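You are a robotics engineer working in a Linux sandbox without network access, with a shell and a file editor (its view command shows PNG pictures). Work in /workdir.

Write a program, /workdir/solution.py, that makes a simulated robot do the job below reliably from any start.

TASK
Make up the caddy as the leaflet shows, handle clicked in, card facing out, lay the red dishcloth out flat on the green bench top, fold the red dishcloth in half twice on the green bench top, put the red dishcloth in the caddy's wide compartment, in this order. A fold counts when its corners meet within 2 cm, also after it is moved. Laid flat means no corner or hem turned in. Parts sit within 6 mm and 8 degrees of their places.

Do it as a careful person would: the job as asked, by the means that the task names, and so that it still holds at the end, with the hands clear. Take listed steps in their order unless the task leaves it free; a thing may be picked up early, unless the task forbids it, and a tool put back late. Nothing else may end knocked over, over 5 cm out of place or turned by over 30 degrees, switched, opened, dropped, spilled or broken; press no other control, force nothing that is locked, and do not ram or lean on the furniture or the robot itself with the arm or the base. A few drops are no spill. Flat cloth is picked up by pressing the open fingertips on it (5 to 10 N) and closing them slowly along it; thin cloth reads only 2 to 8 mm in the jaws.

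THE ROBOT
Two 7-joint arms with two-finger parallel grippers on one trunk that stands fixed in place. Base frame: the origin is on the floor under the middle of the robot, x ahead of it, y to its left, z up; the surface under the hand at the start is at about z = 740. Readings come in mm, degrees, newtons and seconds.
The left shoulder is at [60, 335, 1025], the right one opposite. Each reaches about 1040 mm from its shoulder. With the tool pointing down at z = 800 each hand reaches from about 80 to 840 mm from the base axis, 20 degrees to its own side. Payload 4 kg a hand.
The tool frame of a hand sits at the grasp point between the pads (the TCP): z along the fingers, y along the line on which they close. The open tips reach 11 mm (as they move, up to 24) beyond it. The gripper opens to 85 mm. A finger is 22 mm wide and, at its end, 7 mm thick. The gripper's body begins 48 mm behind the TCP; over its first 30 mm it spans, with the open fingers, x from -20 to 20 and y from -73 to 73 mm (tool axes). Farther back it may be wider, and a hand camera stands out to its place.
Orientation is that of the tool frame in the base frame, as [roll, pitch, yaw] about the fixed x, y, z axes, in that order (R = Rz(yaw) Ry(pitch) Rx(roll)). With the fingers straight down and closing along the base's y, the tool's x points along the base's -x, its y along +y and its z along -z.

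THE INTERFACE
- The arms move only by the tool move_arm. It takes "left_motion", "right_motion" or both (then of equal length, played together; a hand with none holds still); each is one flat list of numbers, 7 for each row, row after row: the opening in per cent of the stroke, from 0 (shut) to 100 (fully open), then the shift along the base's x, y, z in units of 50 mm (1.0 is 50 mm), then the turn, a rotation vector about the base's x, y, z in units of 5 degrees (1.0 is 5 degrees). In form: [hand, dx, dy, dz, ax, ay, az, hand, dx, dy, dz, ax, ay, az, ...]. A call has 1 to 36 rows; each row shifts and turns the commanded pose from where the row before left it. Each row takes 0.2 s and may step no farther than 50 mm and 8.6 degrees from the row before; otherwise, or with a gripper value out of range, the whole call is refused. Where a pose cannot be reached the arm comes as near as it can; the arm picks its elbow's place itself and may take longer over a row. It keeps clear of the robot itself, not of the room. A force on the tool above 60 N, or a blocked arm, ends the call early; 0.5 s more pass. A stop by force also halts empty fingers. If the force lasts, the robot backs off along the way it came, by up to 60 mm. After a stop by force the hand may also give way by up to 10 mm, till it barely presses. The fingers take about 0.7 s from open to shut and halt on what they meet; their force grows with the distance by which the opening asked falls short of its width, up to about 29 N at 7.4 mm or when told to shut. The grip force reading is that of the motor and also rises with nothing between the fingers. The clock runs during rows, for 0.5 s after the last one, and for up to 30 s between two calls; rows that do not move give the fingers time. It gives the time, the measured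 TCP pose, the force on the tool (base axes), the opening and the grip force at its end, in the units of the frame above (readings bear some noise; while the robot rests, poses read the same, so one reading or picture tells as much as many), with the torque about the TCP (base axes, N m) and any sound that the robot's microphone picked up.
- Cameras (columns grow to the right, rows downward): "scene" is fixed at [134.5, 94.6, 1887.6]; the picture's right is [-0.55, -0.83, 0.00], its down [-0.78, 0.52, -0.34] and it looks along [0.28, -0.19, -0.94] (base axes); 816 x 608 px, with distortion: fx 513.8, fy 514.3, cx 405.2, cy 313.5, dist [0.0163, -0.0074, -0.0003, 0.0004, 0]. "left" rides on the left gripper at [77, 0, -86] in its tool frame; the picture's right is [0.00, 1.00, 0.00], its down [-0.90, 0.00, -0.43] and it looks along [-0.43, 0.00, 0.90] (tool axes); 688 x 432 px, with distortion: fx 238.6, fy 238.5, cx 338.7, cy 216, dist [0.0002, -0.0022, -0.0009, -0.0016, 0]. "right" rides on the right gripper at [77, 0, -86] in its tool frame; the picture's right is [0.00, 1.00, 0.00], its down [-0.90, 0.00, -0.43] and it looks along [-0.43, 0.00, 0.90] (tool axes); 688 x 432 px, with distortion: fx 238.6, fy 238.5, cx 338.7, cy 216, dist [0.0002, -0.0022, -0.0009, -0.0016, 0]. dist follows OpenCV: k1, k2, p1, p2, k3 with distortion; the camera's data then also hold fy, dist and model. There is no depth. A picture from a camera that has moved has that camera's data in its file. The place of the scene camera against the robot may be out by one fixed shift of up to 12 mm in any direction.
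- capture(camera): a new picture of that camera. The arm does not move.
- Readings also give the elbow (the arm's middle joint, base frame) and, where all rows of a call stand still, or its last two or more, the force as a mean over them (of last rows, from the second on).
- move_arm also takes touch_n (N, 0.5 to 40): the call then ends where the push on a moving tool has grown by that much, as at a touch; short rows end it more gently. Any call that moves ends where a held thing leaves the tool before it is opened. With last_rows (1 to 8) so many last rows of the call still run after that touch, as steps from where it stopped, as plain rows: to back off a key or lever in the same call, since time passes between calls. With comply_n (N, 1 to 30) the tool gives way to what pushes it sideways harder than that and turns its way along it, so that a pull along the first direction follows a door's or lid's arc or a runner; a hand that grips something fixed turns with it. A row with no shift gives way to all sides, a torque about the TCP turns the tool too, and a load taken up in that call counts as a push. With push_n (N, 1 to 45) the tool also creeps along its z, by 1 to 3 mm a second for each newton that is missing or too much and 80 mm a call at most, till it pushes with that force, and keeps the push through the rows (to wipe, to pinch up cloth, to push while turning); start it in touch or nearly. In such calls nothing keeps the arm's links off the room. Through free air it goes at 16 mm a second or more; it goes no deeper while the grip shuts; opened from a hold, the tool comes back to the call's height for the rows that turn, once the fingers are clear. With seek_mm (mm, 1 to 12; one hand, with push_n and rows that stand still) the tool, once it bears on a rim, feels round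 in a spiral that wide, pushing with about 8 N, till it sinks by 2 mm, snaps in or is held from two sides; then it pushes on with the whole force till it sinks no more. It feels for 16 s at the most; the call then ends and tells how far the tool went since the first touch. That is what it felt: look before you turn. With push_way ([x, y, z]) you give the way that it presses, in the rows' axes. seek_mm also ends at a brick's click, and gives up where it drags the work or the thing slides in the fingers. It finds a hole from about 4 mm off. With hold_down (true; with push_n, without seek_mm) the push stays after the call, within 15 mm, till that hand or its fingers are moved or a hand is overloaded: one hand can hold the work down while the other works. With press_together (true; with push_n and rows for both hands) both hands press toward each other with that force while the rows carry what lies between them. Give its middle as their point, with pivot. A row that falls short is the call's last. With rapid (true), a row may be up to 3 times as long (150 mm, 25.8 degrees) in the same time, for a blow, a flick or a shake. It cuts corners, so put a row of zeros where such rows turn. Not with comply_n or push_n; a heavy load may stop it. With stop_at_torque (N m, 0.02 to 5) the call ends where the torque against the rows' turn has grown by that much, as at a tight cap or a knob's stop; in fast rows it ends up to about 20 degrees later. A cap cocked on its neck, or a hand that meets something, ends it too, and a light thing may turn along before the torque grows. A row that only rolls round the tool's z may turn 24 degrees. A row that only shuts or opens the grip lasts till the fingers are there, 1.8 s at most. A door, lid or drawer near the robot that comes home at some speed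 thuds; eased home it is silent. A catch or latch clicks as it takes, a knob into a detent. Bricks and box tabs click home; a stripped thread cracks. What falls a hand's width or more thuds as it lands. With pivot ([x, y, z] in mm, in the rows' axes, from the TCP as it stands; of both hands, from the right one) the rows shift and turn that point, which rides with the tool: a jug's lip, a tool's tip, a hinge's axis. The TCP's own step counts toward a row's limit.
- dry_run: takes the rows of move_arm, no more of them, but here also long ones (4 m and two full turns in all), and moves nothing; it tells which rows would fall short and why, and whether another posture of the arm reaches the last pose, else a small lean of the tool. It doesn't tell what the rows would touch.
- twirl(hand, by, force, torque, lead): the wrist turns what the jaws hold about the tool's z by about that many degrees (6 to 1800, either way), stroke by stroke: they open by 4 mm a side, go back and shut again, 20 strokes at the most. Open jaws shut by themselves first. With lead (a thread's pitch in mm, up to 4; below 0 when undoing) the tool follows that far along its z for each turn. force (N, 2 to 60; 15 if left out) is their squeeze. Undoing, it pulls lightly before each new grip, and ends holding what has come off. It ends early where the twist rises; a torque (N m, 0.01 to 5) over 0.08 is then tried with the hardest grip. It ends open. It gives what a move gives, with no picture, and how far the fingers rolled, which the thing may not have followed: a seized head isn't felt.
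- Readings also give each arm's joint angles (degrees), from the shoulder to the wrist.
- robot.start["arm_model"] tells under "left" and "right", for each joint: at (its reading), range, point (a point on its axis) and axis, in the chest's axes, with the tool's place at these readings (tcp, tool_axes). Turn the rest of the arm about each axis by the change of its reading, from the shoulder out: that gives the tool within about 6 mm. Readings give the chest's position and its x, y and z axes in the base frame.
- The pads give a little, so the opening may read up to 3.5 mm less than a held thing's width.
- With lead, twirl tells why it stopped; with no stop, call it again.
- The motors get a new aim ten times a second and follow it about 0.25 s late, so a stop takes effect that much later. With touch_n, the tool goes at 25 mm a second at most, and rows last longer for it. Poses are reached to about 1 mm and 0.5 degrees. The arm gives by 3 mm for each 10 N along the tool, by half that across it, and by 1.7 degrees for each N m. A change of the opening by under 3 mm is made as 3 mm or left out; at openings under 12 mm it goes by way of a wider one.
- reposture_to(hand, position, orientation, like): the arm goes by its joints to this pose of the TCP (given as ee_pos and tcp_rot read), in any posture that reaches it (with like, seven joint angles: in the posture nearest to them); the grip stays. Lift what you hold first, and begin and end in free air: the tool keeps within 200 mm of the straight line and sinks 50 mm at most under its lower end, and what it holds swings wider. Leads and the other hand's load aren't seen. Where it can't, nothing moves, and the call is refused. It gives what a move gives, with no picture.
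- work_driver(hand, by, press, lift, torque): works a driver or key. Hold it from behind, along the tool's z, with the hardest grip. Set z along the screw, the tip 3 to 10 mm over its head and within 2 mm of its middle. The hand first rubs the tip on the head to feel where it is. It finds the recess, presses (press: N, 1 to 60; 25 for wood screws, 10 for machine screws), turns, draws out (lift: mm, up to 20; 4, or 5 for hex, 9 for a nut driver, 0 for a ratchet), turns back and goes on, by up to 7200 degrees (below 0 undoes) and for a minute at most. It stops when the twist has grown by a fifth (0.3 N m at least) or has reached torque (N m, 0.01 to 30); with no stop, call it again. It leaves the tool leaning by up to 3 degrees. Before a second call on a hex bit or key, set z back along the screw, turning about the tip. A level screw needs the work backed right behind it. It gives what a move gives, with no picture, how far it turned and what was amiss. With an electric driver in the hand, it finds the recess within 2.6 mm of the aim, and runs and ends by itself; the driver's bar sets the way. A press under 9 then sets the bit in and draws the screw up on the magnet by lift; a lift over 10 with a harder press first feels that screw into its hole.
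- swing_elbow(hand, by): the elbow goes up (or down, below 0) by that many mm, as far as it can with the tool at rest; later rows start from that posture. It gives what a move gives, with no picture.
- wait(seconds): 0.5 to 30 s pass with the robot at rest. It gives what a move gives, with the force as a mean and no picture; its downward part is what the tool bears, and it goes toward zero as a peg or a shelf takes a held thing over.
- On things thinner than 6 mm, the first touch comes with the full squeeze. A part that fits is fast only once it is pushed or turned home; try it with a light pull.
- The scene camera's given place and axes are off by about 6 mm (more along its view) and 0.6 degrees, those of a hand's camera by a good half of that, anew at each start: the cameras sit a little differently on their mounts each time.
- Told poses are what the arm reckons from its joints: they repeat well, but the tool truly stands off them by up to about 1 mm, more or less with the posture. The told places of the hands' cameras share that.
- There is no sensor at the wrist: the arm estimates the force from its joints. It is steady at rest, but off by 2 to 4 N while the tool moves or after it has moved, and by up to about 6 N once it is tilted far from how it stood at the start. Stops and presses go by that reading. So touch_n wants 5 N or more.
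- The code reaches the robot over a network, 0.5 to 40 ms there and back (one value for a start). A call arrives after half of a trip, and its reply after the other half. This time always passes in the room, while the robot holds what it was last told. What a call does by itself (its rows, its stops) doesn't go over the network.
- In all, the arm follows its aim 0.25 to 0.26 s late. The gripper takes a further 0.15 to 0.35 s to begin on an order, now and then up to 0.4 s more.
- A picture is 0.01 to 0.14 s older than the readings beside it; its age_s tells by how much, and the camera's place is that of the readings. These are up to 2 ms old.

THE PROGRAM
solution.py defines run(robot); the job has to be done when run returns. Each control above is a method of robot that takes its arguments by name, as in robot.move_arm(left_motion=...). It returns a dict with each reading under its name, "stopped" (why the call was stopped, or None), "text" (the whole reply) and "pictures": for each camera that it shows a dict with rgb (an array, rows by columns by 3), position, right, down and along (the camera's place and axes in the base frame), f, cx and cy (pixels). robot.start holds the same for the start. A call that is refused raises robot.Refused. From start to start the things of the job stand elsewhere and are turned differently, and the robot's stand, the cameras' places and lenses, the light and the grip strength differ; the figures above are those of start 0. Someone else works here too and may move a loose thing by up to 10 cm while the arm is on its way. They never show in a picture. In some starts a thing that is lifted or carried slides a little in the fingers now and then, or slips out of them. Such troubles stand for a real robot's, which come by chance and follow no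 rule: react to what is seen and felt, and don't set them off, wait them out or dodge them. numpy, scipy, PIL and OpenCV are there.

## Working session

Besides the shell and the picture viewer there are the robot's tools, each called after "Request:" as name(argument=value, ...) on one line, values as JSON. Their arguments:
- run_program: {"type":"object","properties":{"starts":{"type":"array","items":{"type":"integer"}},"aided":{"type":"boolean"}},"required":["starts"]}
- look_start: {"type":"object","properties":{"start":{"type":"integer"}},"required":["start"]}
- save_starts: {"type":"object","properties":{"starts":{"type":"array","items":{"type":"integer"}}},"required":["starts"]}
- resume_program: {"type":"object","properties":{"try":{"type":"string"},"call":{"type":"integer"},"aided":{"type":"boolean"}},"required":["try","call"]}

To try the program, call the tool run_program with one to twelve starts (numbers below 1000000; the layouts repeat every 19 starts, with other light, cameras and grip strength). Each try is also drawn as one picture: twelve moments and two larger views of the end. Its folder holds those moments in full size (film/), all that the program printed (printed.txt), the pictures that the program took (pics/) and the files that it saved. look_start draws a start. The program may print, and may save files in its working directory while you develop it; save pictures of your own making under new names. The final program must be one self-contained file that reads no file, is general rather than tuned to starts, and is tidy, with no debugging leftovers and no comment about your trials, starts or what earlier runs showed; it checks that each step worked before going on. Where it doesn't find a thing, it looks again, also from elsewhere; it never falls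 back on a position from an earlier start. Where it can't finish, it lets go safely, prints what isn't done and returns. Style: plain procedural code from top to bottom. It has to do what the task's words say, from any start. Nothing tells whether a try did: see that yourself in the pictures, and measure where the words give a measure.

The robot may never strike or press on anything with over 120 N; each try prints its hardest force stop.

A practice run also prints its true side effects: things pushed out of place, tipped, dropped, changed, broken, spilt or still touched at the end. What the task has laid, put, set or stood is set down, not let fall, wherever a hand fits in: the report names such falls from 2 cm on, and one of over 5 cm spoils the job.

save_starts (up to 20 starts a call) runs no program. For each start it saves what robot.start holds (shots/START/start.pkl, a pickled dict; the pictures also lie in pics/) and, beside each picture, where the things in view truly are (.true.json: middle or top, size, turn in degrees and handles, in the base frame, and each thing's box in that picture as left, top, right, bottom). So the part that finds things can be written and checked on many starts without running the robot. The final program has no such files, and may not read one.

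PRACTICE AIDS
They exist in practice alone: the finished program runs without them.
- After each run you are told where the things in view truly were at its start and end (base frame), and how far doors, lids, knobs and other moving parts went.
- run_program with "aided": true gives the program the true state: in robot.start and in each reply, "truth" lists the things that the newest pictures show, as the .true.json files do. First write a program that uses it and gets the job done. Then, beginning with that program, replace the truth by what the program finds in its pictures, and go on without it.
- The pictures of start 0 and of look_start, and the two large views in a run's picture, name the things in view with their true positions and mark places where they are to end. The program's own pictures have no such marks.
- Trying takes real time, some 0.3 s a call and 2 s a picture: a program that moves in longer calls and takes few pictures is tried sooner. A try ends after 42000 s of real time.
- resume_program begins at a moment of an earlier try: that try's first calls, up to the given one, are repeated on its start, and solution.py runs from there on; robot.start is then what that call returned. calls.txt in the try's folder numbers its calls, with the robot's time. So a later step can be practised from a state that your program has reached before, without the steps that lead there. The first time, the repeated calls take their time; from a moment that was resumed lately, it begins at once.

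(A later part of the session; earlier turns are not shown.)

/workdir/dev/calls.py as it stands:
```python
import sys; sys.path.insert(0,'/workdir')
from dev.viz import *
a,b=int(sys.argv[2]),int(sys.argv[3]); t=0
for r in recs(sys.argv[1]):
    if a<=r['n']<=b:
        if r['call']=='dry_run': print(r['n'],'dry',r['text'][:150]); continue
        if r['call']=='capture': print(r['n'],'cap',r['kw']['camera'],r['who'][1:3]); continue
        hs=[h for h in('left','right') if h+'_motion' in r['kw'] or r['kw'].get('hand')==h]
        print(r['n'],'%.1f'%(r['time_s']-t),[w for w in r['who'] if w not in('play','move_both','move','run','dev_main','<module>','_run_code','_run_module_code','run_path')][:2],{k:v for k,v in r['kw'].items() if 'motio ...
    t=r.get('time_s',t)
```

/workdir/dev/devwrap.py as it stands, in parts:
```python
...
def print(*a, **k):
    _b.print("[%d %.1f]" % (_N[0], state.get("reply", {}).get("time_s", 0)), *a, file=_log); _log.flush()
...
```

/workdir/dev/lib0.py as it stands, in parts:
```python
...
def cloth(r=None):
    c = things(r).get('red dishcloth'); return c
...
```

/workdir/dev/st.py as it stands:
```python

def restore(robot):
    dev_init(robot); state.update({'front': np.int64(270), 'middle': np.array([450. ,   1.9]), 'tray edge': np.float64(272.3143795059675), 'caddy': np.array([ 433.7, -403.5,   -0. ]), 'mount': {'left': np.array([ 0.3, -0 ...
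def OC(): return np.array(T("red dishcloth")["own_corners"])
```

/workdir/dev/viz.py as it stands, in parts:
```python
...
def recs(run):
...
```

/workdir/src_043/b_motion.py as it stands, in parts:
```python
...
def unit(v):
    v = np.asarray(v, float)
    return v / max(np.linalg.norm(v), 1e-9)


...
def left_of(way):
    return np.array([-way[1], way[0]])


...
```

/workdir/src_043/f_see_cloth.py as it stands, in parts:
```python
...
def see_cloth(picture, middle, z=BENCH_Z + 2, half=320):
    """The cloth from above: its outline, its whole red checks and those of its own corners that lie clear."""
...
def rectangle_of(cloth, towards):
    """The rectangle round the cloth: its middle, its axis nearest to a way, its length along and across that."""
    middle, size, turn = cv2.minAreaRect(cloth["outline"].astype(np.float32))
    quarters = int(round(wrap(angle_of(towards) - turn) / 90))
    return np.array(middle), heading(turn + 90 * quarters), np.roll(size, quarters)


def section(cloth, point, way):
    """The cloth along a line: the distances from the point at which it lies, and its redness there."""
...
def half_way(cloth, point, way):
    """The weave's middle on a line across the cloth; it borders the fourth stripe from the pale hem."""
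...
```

```bash
cd /workdir; cat > dev/f1.py <<'E'
"""fold-1 shear"""
import sys,glob; sys.path.insert(0,'/workdir')
from dev.viz import *
np.set_printoptions(precision=0,suppress=True,linewidth=200)
oc=lambda r: np.array(tr(r,'red dishcloth')['own_corners'])
for run in sys.argv[1:]:
  for d in sorted(glob.glob('/workdir/runs/%s_start*'%run)):
    R=recs(d)
    for k,r in enumerate(R):
        if r['call']!='move_arm' or 'slide_fingers' not in r['who'] or 'pinch' not in r['who'] or 'fold_first' not in r['who']: continue
        c=[q for q in R[k:k+9] if 'carry' in q['who'] and q['call']=='move_arm']
        e=next(q for q in R[k+4:] if q['call']=='capture' and 'view_cloth' in q['who'])
        a=oc(R[k-3]); top=np.argsort(a[:,0])[:2]
        order=sorted(range(4),key=lambda i:(i not in top, a[i,1]))
        def off(x,q):
            x=x[order]; u=np.array(q['left_ee_pos'])-q['right_ee_pos']; u/=np.linalg.norm(u); t=(x-q['right_ee_pos'])@u
            return '%5.1f (%3d %3d)'%((t[0]+t[1]-t[2]-t[3])/2, t[1]-t[0], t[3]-t[2])
        x=a[order][:,:2]; u=x[1]-x[0]+x[3]-x[2]; u/=np.linalg.norm(u)
        print(run,d[-2:],order,'skew %5.1f'%((x[0]+x[1]-x[2]-x[3])@u/2),'flat',off(a,R[k-1]),'pinched',off(oc(r),r),'lift',off(oc(c[0]),c[0]),'hang',off(oc(c[1]),c[1]),'laid',off(oc(c[2]),c[2]),'end',off(oc(e),c[2]),'z',(a[:,2]-741)[order], 'span %.0f %.0f'%(np.linalg.norm(np.array(r['left_ee_pos'])-r['right_ee_pos']),np.linalg.norm(np.array(c[2]['left_ee_pos'])-c[2]['right_ee_pos'])))
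E
python dev/f1.py 042 043
```

```text
042 31 [0, 3, 1, 2] skew   1.5 flat   1.7 (290 291) pinched   1.3 (293 296) lift   0.5 (292 295) hang   2.5 (292 295) laid   1.0 (292 296) end   1.0 (292 296) z [1. 0. 1. 0.] span 262 261
042 33 [0, 3, 1, 2] skew  -1.5 flat  -3.3 (292 290) pinched  -2.7 (296 294) lift  -3.5 (292 291) hang  -3.5 (294 293) laid  -3.0 (295 295) end  -2.5 (296 295) z [0. 0. 3. 0.] span 259 258
042 33 [1, 0, 2, 3] skew   6.5 flat   5.1 (291 288) pinched   5.4 (294 293) lift   6.5 (289 290) hang   6.0 (288 291) laid   4.5 (292 296) end   4.5 (293 295) z [0. 3. 0. 4.] span 260 259
042 34 [1, 0, 2, 3] skew   7.0 flat   5.3 (289 293) pinched   4.6 (297 297) lift   6.0 (294 291) hang   6.0 (292 291) laid   4.5 (295 296) end   4.5 (297 296) z [7. 0. 0. 0.] span 260 258
042 35 [3, 2, 0, 1] skew   5.5 flat   2.9 (292 290) pinched   2.1 (296 297) lift   5.5 (287 290) hang   6.5 (287 292) laid   1.5 (295 296) end   2.0 (293 296) z [0. 0. 0. 1.] span 258 258
042 36 [1, 0, 2, 3] skew   4.5 flat   3.7 (290 288) pinched   5.8 (294 293) lift   8.0 (292 291) hang   9.0 (291 291) laid   5.0 (293 293) end   5.0 (293 295) z [1. 2. 0. 0.] span 261 262
042 37 [0, 3, 1, 2] skew  -7.5 flat  -5.4 (294 294) pinched  -6.3 (295 298) lift  -6.5 (293 295) hang  -6.0 (292 295) laid  -5.0 (295 295) end  -5.0 (294 297) z [0. 0. 0. 0.] span 257 257
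042 38 [1, 0, 2, 3] skew   3.1 flat   0.4 (285 288) pinched  -2.3 (293 295) lift   1.0 (290 288) hang   0.0 (291 287) laid  -0.5 (296 295) end  -0.5 (296 295) z [5. 0. 0. 0.] span 259 259
042 39 [0, 3, 1, 2] skew  -2.0 flat   0.7 (293 292) pinched   0.8 (296 295) lift  -2.5 (293 294) hang  -2.5 (294 293) laid  -2.0 (296 295) end  -2.0 (296 295) z [1. 0. 0. 0.] span 261 259
042 40 [0, 3, 1, 2] skew  -3.0 flat  -5.1 (287 294) pinched  -5.9 (290 295) lift  -3.5 (288 292) hang  -4.0 (287 294) laid  -3.5 (289 294) end  -4.0 (289 295) z [3. 3. 3. 0.] span 260 260
042 41 [1, 0, 2, 3] skew  12.9 flat   6.7 (291 281) pinched   6.8 (297 285) lift   8.0 (296 286) hang   8.0 (295 286) laid   4.0 (297 292) end   3.5 (295 292) z [ 1.  2.  0. 17.] span 257 257
042 42 [0, 3, 1, 2] skew  -5.5 flat  -5.5 (297 292) pinched  -5.1 (298 298) lift  -5.0 (297 295) hang  -5.5 (296 294) laid  -3.5 (297 294) end  -3.5 (297 294) z [1. 0. 2. 0.] span 257 253
043 43 [1, 0, 2, 3] skew   3.0 flat   1.8 (292 293) pinched   2.2 (293 297) lift   2.5 (290 293) hang   3.0 (291 293) laid   3.5 (294 297) end   4.0 (293 297) z [10.  2.  0.  0.] span 260 261
043 44 [0, 3, 1, 2] skew  -3.8 flat  -8.7 (290 292) pinched  -7.2 (295 298) lift -13.0 (293 288) hang -14.5 (292 289) laid -13.0 (294 296) end -12.5 (293 296) z [0. 0. 2. 0.] span 258 256
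043 44 [1, 2, 0, 3] skew   4.5 flat   1.4 (291 293) pinched  -1.2 (296 293) lift  -7.5 (296 290) hang  -7.0 (295 290) laid -12.5 (296 296) end -12.5 (296 296) z [0. 2. 0. 0.] span 260 259
043 45 [0, 3, 1, 2] skew  -5.0 flat  -3.2 (297 292) pinched  -7.3 (297 295) lift  -7.0 (294 294) hang  -5.5 (295 294) laid  -4.0 (297 295) end  -4.0 (298 296) z [1. 0. 1. 0.] span 259 259
043 45 [3, 0, 2, 1] skew   8.0 flat   6.9 (290 293) pinched   5.8 (291 295) lift  11.5 (282 293) hang  11.5 (281 292) laid  10.5 (288 295) end  10.0 (289 295) z [0. 4. 2. 0.] span 259 259
043 46 [3, 2, 0, 1] skew   1.0 flat   1.6 (290 293) pinched   1.3 (291 296) lift   6.5 (290 294) hang   7.5 (278 293) laid   5.6 (292 296) end   5.6 (292 296) z [0. 0. 0. 0.] span 259 259
043 46 [3, 2, 0, 1] skew  13.3 flat  10.4 (291 282) pinched  18.5 (293 283) lift  12.5 (292 285) hang  12.5 (292 285) laid  10.0 (295 292) end   9.0 (295 292) z [ 0.  0.  9. 10.] span 261 260
043 48 [0, 3, 1, 2] skew  -5.0 flat  -3.2 (296 293) pinched  -2.5 (297 298) lift  -5.5 (292 294) hang  -5.5 (292 295) laid  -5.0 (297 297) end  -5.5 (296 297) z [0. 0. 1. 0.] span 254 254
043 48 [3, 2, 0, 1] skew   5.5 flat   3.7 (292 287) pinched  11.0 (294 287) lift  21.1 (288 286) hang  20.0 (288 285) laid  18.0 (295 296) end  18.0 (295 296) z [ 0.  0. 10. 19.] span 254 255
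043 49 [1, 0, 2, 3] skew   8.6 flat   5.9 (284 293) pinched   4.9 (290 296) lift   9.5 (280 290) hang   9.5 (278 290) laid   7.5 (287 296) end   7.0 (286 295) z [0. 5. 0. 0.] span 258 256
043 49 [1, 0, 2, 3] skew   8.5 flat   6.9 (284 293) pinched   6.6 (292 296) lift  13.0 (274 290) hang  13.0 (275 291) laid  10.0 (289 295) end   9.5 (287 294) z [0. 4. 0. 0.] span 259 257
043 50 [3, 2, 0, 1] skew  -0.5 flat   1.4 (293 287) pinched   3.5 (296 297) lift   6.0 (283 295) hang   7.0 (284 294) laid   4.5 (293 297) end   4.5 (294 297) z [0. 0. 0. 2.] span 257 257
043 50 [3, 2, 0, 1] skew   3.0 flat   2.4 (291 291) pinched   5.3 (293 298) lift  12.5 (284 295) hang  12.0 (284 296) laid   7.0 (292 296) end   7.0 (292 296) z [0. 0. 1. 2.] span 259 258
043 53 [1, 0, 2, 3] skew   2.5 flat   2.7 (291 292) pinched   1.8 (293 297) lift   4.0 (288 292) hang   5.0 (288 291) laid   4.0 (289 295) end   4.5 (290 296) z [0. 1. 0. 0.] span 260 261
043 54 [2, 1, 3, 0] skew -13.1 flat  -7.2 (291 277) pinched  -8.0 (295 281) lift -12.0 (292 274) hang -16.0 (293 268) laid -12.0 (293 281) end -11.5 (293 280) z [0. 0. 0. 1.] span 257 256
043 54 [0, 3, 1, 2] skew  -2.5 flat  -3.5 (290 290) pinched   0.5 (293 295) lift  -5.0 (285 293) hang  -6.0 (284 292) laid  -5.5 (290 295) end  -5.5 (290 295) z [0. 0. 4. 0.] span 261 260
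```

```bash
cd /workdir
cat > dev/v8.py <<'E'
"""estimators of the layer offset"""
import sys,glob; sys.path.insert(0,'/workdir')
from dev.viz import *
L=lib(); np.set_printoptions(precision=1,suppress=True,linewidth=200)
oc=lambda r: np.array(tr(r,'red dishcloth')['own_corners'])
def skew(cloth):
    middle,way,_=L.rectangle_of(cloth,L.AHEAD); A=np.array([way,L.left_of(way)])
    c=np.array([q.mean(0) for q in cloth['checks']]); 
    g=(c-c.mean(0))@A.T; idx=np.round(g/(L.SIDE/6)-0.5)+0.5
    M=np.linalg.lstsq(np.c_[idx,np.ones(len(idx))],g,rcond=None)[0][:2]
    return -L.unit(M[0])@L.unit(M[1])*L.SIDE
for run in sys.argv[1:]:
  for d in sorted(glob.glob('/workdir/runs/%s_start*'%run)):
    R=recs(d)
    for k,r in enumerate(R):
        if r['call']!='move_arm' or 'slide_fingers' not in r['who'] or 'pinch' not in r['who'] or 'fold_first' not in r['who']: continue
        f=next(q for q in R[k::-1] if q['call']=='capture' and 'view_cloth' in q['who'])
        e=next(q for q in R[k+4:] if q['call']=='capture' and 'view_cloth' in q['who'])
        a=oc(R[k-3]); top=np.argsort(a[:,0])[:2]
        order=sorted(range(4),key=lambda i:(i not in top, a[i,1])); t=oc(e)[order][:,1]
        flat=L.see_cloth(pic(f),a[:,:2].mean(0)); half=L.see_cloth(pic(e),np.array(tr(e,'red dishcloth')['centre'][:2]))
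        middle,way,size=L.rectangle_of(half,L.LEFTWARD); out=[]
        for inset in (15,28,45,size[1]-28):
            p=middle+(size[1]/2-inset)*L.left_of(way); w=L.half_way(half,p,way); ticks,_=L.section(half,w,way); out+=[-2*ticks.mean(),len(ticks)]
        print(run,d[-2:],'true %5.1f (R %d L %d)'%((t[0]+t[1]-t[2]-t[3])/2,t[0]-t[2],t[1]-t[3]),'weave skew %5.1f'%skew(flat),np.array(out))
E
python dev/v8.py 042 043
```

```text
042 31 true   1.0 (R 3 L -1) weave skew  -0.9 [ -4. 303.  -4. 305.  -2. 305.  -2. 305.]
042 33 true  -2.5 (R -3 L -2) weave skew  -3.4 [ -3. 304.  -2. 305.  -2. 305.  -2. 303.]
042 33 true   4.5 (R 5 L 4) weave skew   5.3 [  7. 304.   3. 304.   2. 305.   1. 300.]
042 34 true   4.5 (R 4 L 5) weave skew   3.7 [  6. 301.   2. 305.   2. 305.  -0. 303.]
042 35 true   2.0 (R 3 L 1) weave skew   2.5 [ -5. 300.  -4. 301.  -5. 298.  -2. 301.]
042 36 true   5.0 (R 6 L 4) weave skew   1.3 [  9. 300.   4. 305.   1. 304.  -2. 305.]
042 37 true  -5.0 (R -4 L -6) weave skew  -4.8 [ -3. 298.  -5. 298.  -3. 296.  -3. 294.]
042 38 true  -0.5 (R -1 L 0) weave skew  -6.5 [  1. 302.   1. 306.  -1. 306.  -1. 302.]
042 39 true  -2.0 (R -2 L -2) weave skew  -1.7 [ -3. 302.  -3. 304.  -0. 305.  -0. 303.]
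042 40 true  -4.0 (R -1 L -7) weave skew  -2.7 [ -4. 299.  -1. 300.   1. 300.  -1. 300.]
042 41 true   3.5 (R 2 L 5) weave skew   1.8 [  5. 302.   3. 304.   2. 305.  -0. 301.]
042 42 true  -3.5 (R -5 L -2) weave skew  -3.9 [ -4. 305.  -3. 306.  -2. 305.  -3. 302.]
043 43 true   4.0 (R 6 L 2) weave skew  -0.1 [ 10. 299.   3. 306.   4. 307.   2. 299.]
043 44 true -12.5 (R -11 L -14) weave skew  -1.5 [-24. 297. -18. 301.  -8. 305.  -2. 291.]
043 44 true -12.5 (R -13 L -12) weave skew   4.4 [-14. 289.  -9. 308. -12. 307.  -2. 299.]
043 45 true  -4.0 (R -5 L -3) weave skew  -3.5 [ -3. 310.  -2. 311.  -3. 308.  -2. 307.]
043 45 true  10.0 (R 13 L 7) weave skew   2.7 [ 13. 306.   4. 313.   2. 311.   4. 301.]
043 46 true   5.5 (R 8 L 3) weave skew   0.8 [ -3. 294.  -3. 296.   2. 299.   1. 296.]
043 46 true   9.0 (R 7 L 11) weave skew   5.9 [ -0. 295.  -2. 297.   3. 306.  -0. 295.]
043 48 true  -5.5 (R -5 L -6) weave skew  -2.9 [ -8. 295.  -7. 296.  -7. 294.  -3. 288.]
043 48 true  18.0 (R 19 L 17) weave skew  -3.3 [ 22. 261.  -2. 293.  10. 305.  -5. 288.]
043 49 true   7.0 (R 12 L 2) weave skew   5.4 [ 10. 303.   9. 304.   7. 302.   1. 294.]
043 49 true   9.5 (R 13 L 6) weave skew   8.5 [ 16. 299.  11. 304.   9. 302.   8. 287.]
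043 50 true   4.5 (R 6 L 3) weave skew   1.7 [ -1. 300.  -0. 303.  -0. 301.  -1. 298.]
043 50 true   7.0 (R 9 L 5) weave skew   3.1 [  1. 298.   6. 305.   3. 302.  -3. 296.]
043 53 true   4.5 (R 7 L 2) weave skew   1.3 [  7. 302.   3. 304.   1. 304.   2. 303.]
043 54 true -11.5 (R -18 L -5) weave skew   3.6 [  3. 306.   1. 308.  -0. 305.   2. 297.]
043 54 true  -5.5 (R -3 L -8) weave skew   1.2 [ -6. 301.  -3. 304.  -1. 304.  -2. 301.]
```

```bash
cd /workdir; cat dev/mkstate.py; python dev/calls.py runs/042_start36 260 278 | cut -c1-230; grep -n "^26[0-9]\|^ *26[0-9]" runs/042_start36/calls.txt | cut -c1-120 | head; cat dev/ed.py; cat dev/common.py | head -30
```

```text
"""mkstate.py run call -> dev/st.py with the state of that try"""
import sys,re; sys.path.insert(0,'/workdir')
from dev.viz import *
run='runs/'+sys.argv[1].replace('_','_start'); n=int(sys.argv[2])
s=next(l for l in open(run+'/log.txt') if 'STATE' in l).split('STATE ')[1].replace('array','np.array')
c=[tr(r,'red dishcloth') for r in recs(run) if r['n']<=n and tr(r,'red dishcloth')][-1]
open('dev/st.py','w').write('''
def restore(robot):
    dev_init(robot); state.update(%s); state["cloth"] = np.array(%s)
def OC(): return np.array(T("red dishcloth")["own_corners"])
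'''%(s.strip(),c['centre'][:2]))
260 3.3 ['slide_fingers', 'pinch'] {'push_n': 7.0} l n12 [426.3, 136.4, 765.7] w3.5 F[-0.3, 0.3, 7.7] j r n12 [424.1, -124.4, 765.6] w2.3 F[-1.8, 2.7, 6.0] j 
261 1.7 ['pinch', 'fold'] {} l n2 [424.8, 136.9, 783.3] w2.7 F[-0.8, 0.4, -1.9] j r n2 [424.1, -126.4, 783.4] w2.3 F[-0.6, 1.8, 1.4] j 
262 1.8 ['carry', 'fold'] {} l n6 [401.6, 132.4, 912.2] w2.7 F[-0.7, 0.5, 0.4] j r n6 [402.7, -131.5, 911.6] w2.3 F[-0.3, 2.6, -1.0] j 
263 1.8 ['carry', 'fold'] {} l n6 [190.1, 131.1, 912.3] w2.3 F[0.3, -0.1, -0.4] j r n6 [189.9, -131.6, 912.6] w2.3 F[-1.2, 1.5, 1.1] j 
264 4.0 ['carry', 'fold'] {} l n17 [480.0, 131.7, 771.8] w2.3 F[-0.7, 1.3, 1.5] j r n17 [479.5, -130.2, 772.0] w2.3 F[-1.8, -0.6, -2.5] j 
265 1.5 ['release', 'fold'] {} l n5 [486.5, 130.7, 784.5] w31.6 F[-1.2, 0.9, 1.1] j r n5 [485.5, -130.3, 784.0] w32.4 F[-1.4, -0.2, -0.6] j 
266 2.1 ['release', 'fold'] {} l n8 [522.4, 132.3, 929.9] w31.6 F[0.0, 0.0, -0.7] j r n8 [522.4, -130.5, 929.9] w32.4 F[-0.7, 2.0, 0.2] j 
267 3.4 ['travel', 'go_to'] {} r n13 [420.2, -535.2, 1000.3] w32.4 F[1.1, 2.6, -0.6] j 
268 3.5 ['travel', 'go_to'] {} l n15 [395.5, -0.2, 1000.4] w85.0 F[-0.2, 0.7, 0.1] j 
269 cap left ['look', 'view_cloth']
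270 dry every row is in reach
271 dry every row is in reach
272 5.2 ['pinch', 'fold'] {} l n17 [466.8, 1.1, 787.6] w72.5 F[-0.7, 0.4, -0.1] j r n17 [353.6, 4.9, 787.9] w72.5 F[1.5, 2.5, 0.4] j 
273 1.7 ['pinch', 'fold'] {'touch_n': 10} l n6 [466.4, 0.9, 760.9] w72.5 F[-0.1, -0.2, 1.1] j r n6 [353.3, 4.3, 760.7] w72.5 F[-0.1, 2.7, 0.0] j 
274 1.9 ['pinch', 'fold'] {'push_n': 6} l n3 [465.3, 1.0, 758.4] w72.9 F[-0.4, 0.6, 4.7] j r n3 [354.9, 3.7, 756.7] w81.5 F[-0.2, 2.1, 2.0] j 
275 4.9 ['slide_fingers', 'pinch'] {'push_n': 6} l n20 [466.9, 0.3, 767.1] w3.9 F[-1.0, -1.0, 6.3] j r n20 [353.1, 5.7, 768.2] w5.5 F[-0.5, 2.4, 7.0] j 
276 1.0 ['pinch', 'fold'] {} l n2 [465.7, 1.9, 785.0] w3.9 F[-2.1, 0.0, -1.6] j r n2 [352.6, 4.7, 787.7] w4.7 F[0.0, 2.2, 1.3] j 
277 3.5 ['carry', 'fold'] {} l n15 [401.7, 56.3, 899.9] w3.9 F[0.4, 0.3, 0.7] j r n15 [402.4, -55.7, 899.4] w4.7 F[0.3, 3.3, -0.6] j 
278 1.9 ['carry', 'fold'] {} l n6 [189.9, 80.6, 900.1] w3.9 F[-0.2, 0.6, 0.2] j r n6 [189.8, -31.0, 899.7] w4.7 F[-1.2, 3.0, 0.7] j 
260:260 507.1 s move_arm
261:261 508.8 s move_arm
262:262 510.6 s move_arm
263:263 512.4 s move_arm
264:264 516.4 s move_arm
265:265 517.9 s move_arm
266:266 520.0 s move_arm
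267:267 523.4 s move_arm
268:268 526.9 s move_arm
269:269 526.9 s capture
def sub(f, a, b):
    s=open(f).read(); assert s.count(a)==1, (f,a,s.count(a)); open(f,'w').write(s.replace(a,b))
def cut(f, a, b, new):
    s=open(f).read(); i=s.index(a); j=s.index(b,i) if b else len(s); open(f,'w').write(s[:i]+new+s[j:])
A,B,C,D,E,F,G=['/workdir/src/'+n+'.py' for n in 'a_head b_motion c_camera d_see_parts e_assembly f_see_cloth g_cloth'.split()]
```

```bash
cd /workdir; cat > dev/f4.py <<'E'
import sys,glob; sys.path.insert(0,'/workdir')
from dev.viz import *
np.set_printoptions(precision=0,suppress=True,linewidth=200)
oc=lambda r: np.array(tr(r,'red dishcloth')['own_corners'])
who=sys.argv[1]
for run in sys.argv[2:]:
  for d in sorted(glob.glob('/workdir/runs/%s_start*'%run)):
    R=recs(d)
    for k,r in enumerate(R):
        if r['call']!='move_arm' or 'slide_fingers' not in r['who'] or 'pinch' not in r['who'] or who not in r['who']: continue
        c=[q for q in R[k:k+9] if 'carry' in q['who'] and q['call']=='move_arm']
        if len(c)<3: continue
        l=oc(c[2]); sp=max(np.linalg.norm(l[i]-l[j]) for i in range(4) for j in range(4))
        print(run,d[-2:],*[h[0]+' '+' '.join('z%.1f w%.1f F%.0f'%(q[h+'_ee_pos'][2]-740,q[h+'_width'],q[h+'_wrist_force'][2]) for q in R[k-2:k+1])+' y%.1f roll%.1f |'%(R[k-1][h+'_ee_pos'][1]-R[k-3][h+'_ee_pos'][1],(R[k-1][h+'_tcp_rot'][0])%360-180) for h in ('left','right')],np.sort(c[1]['right_ee_pos'][2]-oc(c[1])[:,2]),'%.0f'%sp)
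E
python dev/f4.py fold_second 042 043; python dev/f4.py stow 042 043 | cut -c1-150
```

```text
042 31 l z21.8 w72.1 F4 z19.7 w72.1 F4 z26.9 w5.1 F6 y-0.7 roll-0.1 | r z21.1 w72.4 F-1 z18.9 w73.1 F8 z27.9 w6.5 F7 y1.1 roll0.4 | [137. 140. 145. 149.] 11
042 33 l z21.4 w72.4 F1 z18.9 w72.8 F4 z27.2 w4.0 F5 y-0.7 roll0.0 | r z21.5 w72.0 F0 z19.7 w72.4 F6 z28.3 w3.6 F8 y-0.7 roll0.1 | [139. 144. 156. 159.] 26
042 33 l z21.0 w72.4 F2 z18.8 w72.4 F4 z27.2 w4.0 F7 y-0.7 roll-0.1 | r z21.3 w72.0 F0 z19.9 w72.4 F7 z28.5 w4.0 F8 y0.7 roll0.0 | [137. 139. 141. 154.] 20
042 34 l z21.3 w72.0 F1 z19.0 w72.5 F5 z27.2 w8.4 F6 y-0.5 roll0.0 | r z21.4 w71.5 F-1 z19.0 w72.5 F8 z27.6 w4.0 F8 y0.4 roll0.1 | [137. 138. 140. 157.] 17
042 35 l z20.8 w72.3 F0 z18.4 w72.8 F6 z27.0 w8.3 F5 y0.6 roll-0.3 | r z21.0 w71.5 F0 z19.5 w72.0 F6 z27.7 w4.4 F7 y1.2 roll0.0 | [138. 140. 142. 143.] 9
042 36 l z20.9 w72.5 F1 z18.4 w72.9 F5 z27.1 w3.9 F6 y-0.1 roll-0.2 | r z20.7 w72.5 F0 z16.7 w81.5 F2 z28.2 w5.5 F7 y-1.2 roll-0.1 | [141. 143. 143. 161.] 21
042 37 l z21.8 w72.4 F1 z19.3 w72.8 F4 z27.6 w3.5 F5 y0.6 roll0.0 | r z21.0 w71.8 F2 z19.4 w72.1 F6 z27.5 w3.8 F6 y1.2 roll-0.1 | [131. 140. 143. 143.] 12
042 38 l z21.1 w72.4 F0 z18.8 w72.0 F7 z27.5 w4.0 F6 y-1.8 roll-0.1 | r z21.8 w72.4 F0 z19.0 w73.2 F5 z28.5 w4.0 F7 y1.1 roll-0.4 | [134. 135. 141. 146.] 11
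042 39 l z21.3 w72.5 F2 z18.5 w72.5 F3 z27.0 w3.6 F7 y-1.0 roll0.1 | r z21.0 w72.5 F0 z19.4 w72.7 F7 z27.8 w6.5 F8 y1.0 roll0.2 | [134. 137. 146. 162.] 33
042 40 l z21.7 w72.1 F1 z18.7 w72.4 F3 z26.7 w4.9 F6 y-0.2 roll0.2 | r z21.5 w71.6 F1 z20.0 w72.1 F5 z28.5 w4.9 F7 y1.1 roll-0.1 | [133. 138. 145. 147.] 16
042 41 l z21.3 w72.2 F2 z18.8 w72.2 F4 z26.7 w4.3 F6 y0.0 roll-0.1 | r z21.5 w72.5 F1 z19.3 w72.9 F4 z27.6 w3.5 F6 y-0.3 roll0.1 | [130. 136. 137. 141.] 22
042 42 l z21.2 w72.1 F2 z19.1 w72.1 F4 z27.2 w5.1 F6 y-1.6 roll0.1 | r z21.4 w71.7 F1 z19.4 w72.1 F4 z27.6 w4.1 F5 y-0.6 roll0.0 | [140. 141. 143. 144.] 9
043 43 l z19.4 w80.3 F-1 z15.4 w81.9 F8 z27.4 w6.5 F7 y-0.2 roll0.1 | r z19.3 w80.3 F2 z16.9 w80.9 F4 z27.7 w11.2 F8 y0.7 roll0.1 | [128. 139. 140. 151.] 23
043 44 l z18.7 w80.0 F1 z16.4 w80.8 F8 z27.8 w3.2 F6 y-1.9 roll-0.1 | r z19.7 w80.3 F2 z16.7 w80.3 F3 z27.5 w4.8 F6 y1.7 roll0.1 | [123. 126. 140. 142.] 45
043 45 l z19.4 w80.4 F1 z16.0 w80.9 F5 z27.4 w4.3 F6 y-0.1 roll0.0 | r z20.0 w80.9 F1 z17.0 w79.9 F7 z28.4 w4.8 F6 y1.5 roll0.1 | [113. 135. 141. 148.] 41
043 45 l z27.3 w79.9 F-0 z21.4 w79.9 F0 z26.7 w3.1 F7 y1.2 roll-1.9 | r z27.4 w80.4 F-1 z19.8 w79.9 F2 z27.7 w4.3 F8 y-0.9 roll1.6 | [117. 138. 145. 150.] 46
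043 48 l z19.4 w80.3 F1 z16.5 w80.3 F4 z27.5 w3.6 F7 y-0.4 roll0.0 | r z19.1 w79.9 F1 z16.4 w80.3 F7 z28.4 w4.0 F8 y0.0 roll0.0 | [125. 126. 129. 137.] 19
043 48 l z20.0 w80.3 F0 z16.2 w80.6 F6 z27.6 w7.6 F7 y-1.4 roll-0.1 | r z18.6 w79.9 F1 z16.8 w80.3 F7 z27.7 w5.0 F9 y1.3 roll0.1 | [123. 139. 142. 161.] 45
043 49 l z18.9 w80.4 F2 z16.2 w80.4 F2 z27.2 w3.6 F6 y-1.6 roll-0.1 | r z19.6 w80.0 F2 z17.9 w80.0 F2 z29.3 w6.8 F6 y0.5 roll0.0 | [128. 141. 145. 146.] 20
043 49 l z19.5 w80.4 F1 z16.3 w80.4 F2 z27.2 w4.4 F6 y-0.6 roll0.2 | r z20.3 w80.8 F1 z16.8 w80.8 F3 z28.3 w3.6 F6 y0.2 roll0.1 | [122. 140. 144. 146.] 18
043 50 l z19.7 w80.0 F2 z16.5 w80.4 F3 z27.4 w7.2 F6 y-0.4 roll-0.1 | r z20.3 w80.0 F-0 z16.5 w81.2 F5 z28.3 w5.2 F6 y-0.5 roll0.0 | [127. 131. 140. 160.] 41
043 50 l z19.1 w80.4 F1 z16.0 w80.8 F3 z27.2 w6.0 F7 y-2.1 roll-0.1 | r z19.5 w80.4 F-2 z16.4 w82.0 F6 z28.9 w7.2 F6 y-0.1 roll0.2 | [128. 131. 141. 161.] 31
043 53 l z19.8 w80.0 F1 z16.4 w80.8 F5 z27.4 w4.4 F7 y-0.5 roll-0.1 | r z19.5 w80.4 F1 z17.1 w80.8 F4 z28.3 w7.1 F7 y-1.2 roll0.0 | [131. 140. 143. 145.] 11
043 54 l z19.2 w80.3 F-1 z15.4 w81.4 F7 z27.0 w3.6 F6 y-0.9 roll0.0 | r z19.9 w80.3 F-2 z17.7 w81.7 F5 z29.7 w4.7 F7 y1.3 roll0.1 | [122. 130. 130. 146.] 26
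043 54 l z19.1 w80.3 F1 z15.7 w80.6 F6 z27.3 w4.3 F5 y0.6 roll-0.1 | r z19.6 w80.6 F-2 z18.7 w79.6 F9 z29.7 w4.7 F7 y-1.4 roll0.2 | [128. 137. 139. 147.] 30
042 31 l z21.4 w72.1 F3 z19.5 w72.4 F5 z27.2 w8.8 F5 y-0.8 roll4.8 | r z22.3 w72.4 F2 z19.4 w72.8 F5 z28.5 w8.5 F6 y-0.8 roll-4.8 | [112. 127. 127. 13
042 33 l z20.5 w72.4 F1 z19.6 w72.8 F5 z27.6 w6.4 F6 y-0.1 roll4.7 | r z21.6 w72.4 F-0 z19.3 w73.2 F6 z28.6 w11.6 F6 y-0.4 roll-4.6 | [108. 109. 112. 
042 34 l z20.9 w72.0 F0 z19.5 w72.8 F4 z27.6 w4.0 F7 y0.0 roll4.8 | r z21.6 w72.5 F-0 z18.8 w73.2 F5 z28.9 w10.8 F5 y-0.9 roll-4.5 | [107. 110. 113. 1
042 35 l z20.7 w72.3 F2 z19.4 w72.8 F5 z26.6 w9.6 F6 y-0.7 roll4.9 | r z21.2 w72.3 F2 z19.2 w72.8 F5 z28.6 w7.5 F6 y-1.6 roll-4.7 | [113. 113. 114. 12
042 37 l z22.1 w72.4 F0 z19.4 w73.1 F5 z28.3 w5.6 F6 y-0.8 roll4.3 | r z21.0 w72.4 F-0 z19.0 w73.1 F5 z28.0 w8.4 F7 y-1.3 roll-4.5 | [110. 125. 126. 1
042 38 l z20.7 w72.4 F2 z19.5 w72.8 F5 z27.3 w7.6 F5 y-1.3 roll4.7 | r z22.1 w72.4 F0 z19.0 w73.6 F5 z28.3 w12.8 F6 y-1.1 roll-4.6 | [113. 121. 124. 1
042 39 l z21.0 w72.0 F-1 z18.6 w73.2 F6 z26.9 w4.1 F7 y-1.1 roll4.4 | r z21.9 w72.5 F-1 z19.1 w73.2 F6 z29.5 w10.3 F5 y-0.5 roll-4.6 | [115. 124. 142.
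042 40 l z21.5 w72.4 F2 z19.7 w72.4 F3 z27.0 w7.6 F6 y-0.3 roll4.8 | r z21.3 w72.4 F3 z19.7 w72.9 F5 z28.7 w10.5 F5 y0.2 roll-4.9 | [108. 128. 128. 13
042 41 l z21.8 w72.5 F1 z19.3 w72.9 F4 z26.8 w7.0 F6 y-2.2 roll4.7 | r z21.7 w72.5 F3 z19.8 w72.5 F4 z30.2 w5.1 F6 y-0.7 roll-4.8 | [106. 124. 124. 12
042 42 l z21.6 w72.1 F0 z19.1 w72.4 F6 z26.9 w6.5 F5 y0.2 roll4.4 | r z21.3 w72.4 F0 z19.0 w72.8 F6 z30.5 w10.9 F6 y-1.8 roll-4.7 | [111. 120. 122. 13
043 49 l z21.0 w72.4 F1 z19.1 w72.8 F4 z27.0 w6.8 F7 y-1.0 roll4.5 | r z21.5 w72.4 F2 z19.5 w72.4 F6 z31.7 w6.8 F7 y-0.4 roll-4.7 | [112. 132. 148. 15
043 53 l z21.5 w72.5 F-1 z19.2 w73.5 F5 z27.5 w3.1 F5 y1.0 roll4.2 | r z21.9 w72.5 F2 z19.7 w72.5 F4 z28.5 w10.5 F7 y-1.3 roll-4.8 | [108. 130. 139. 1
```

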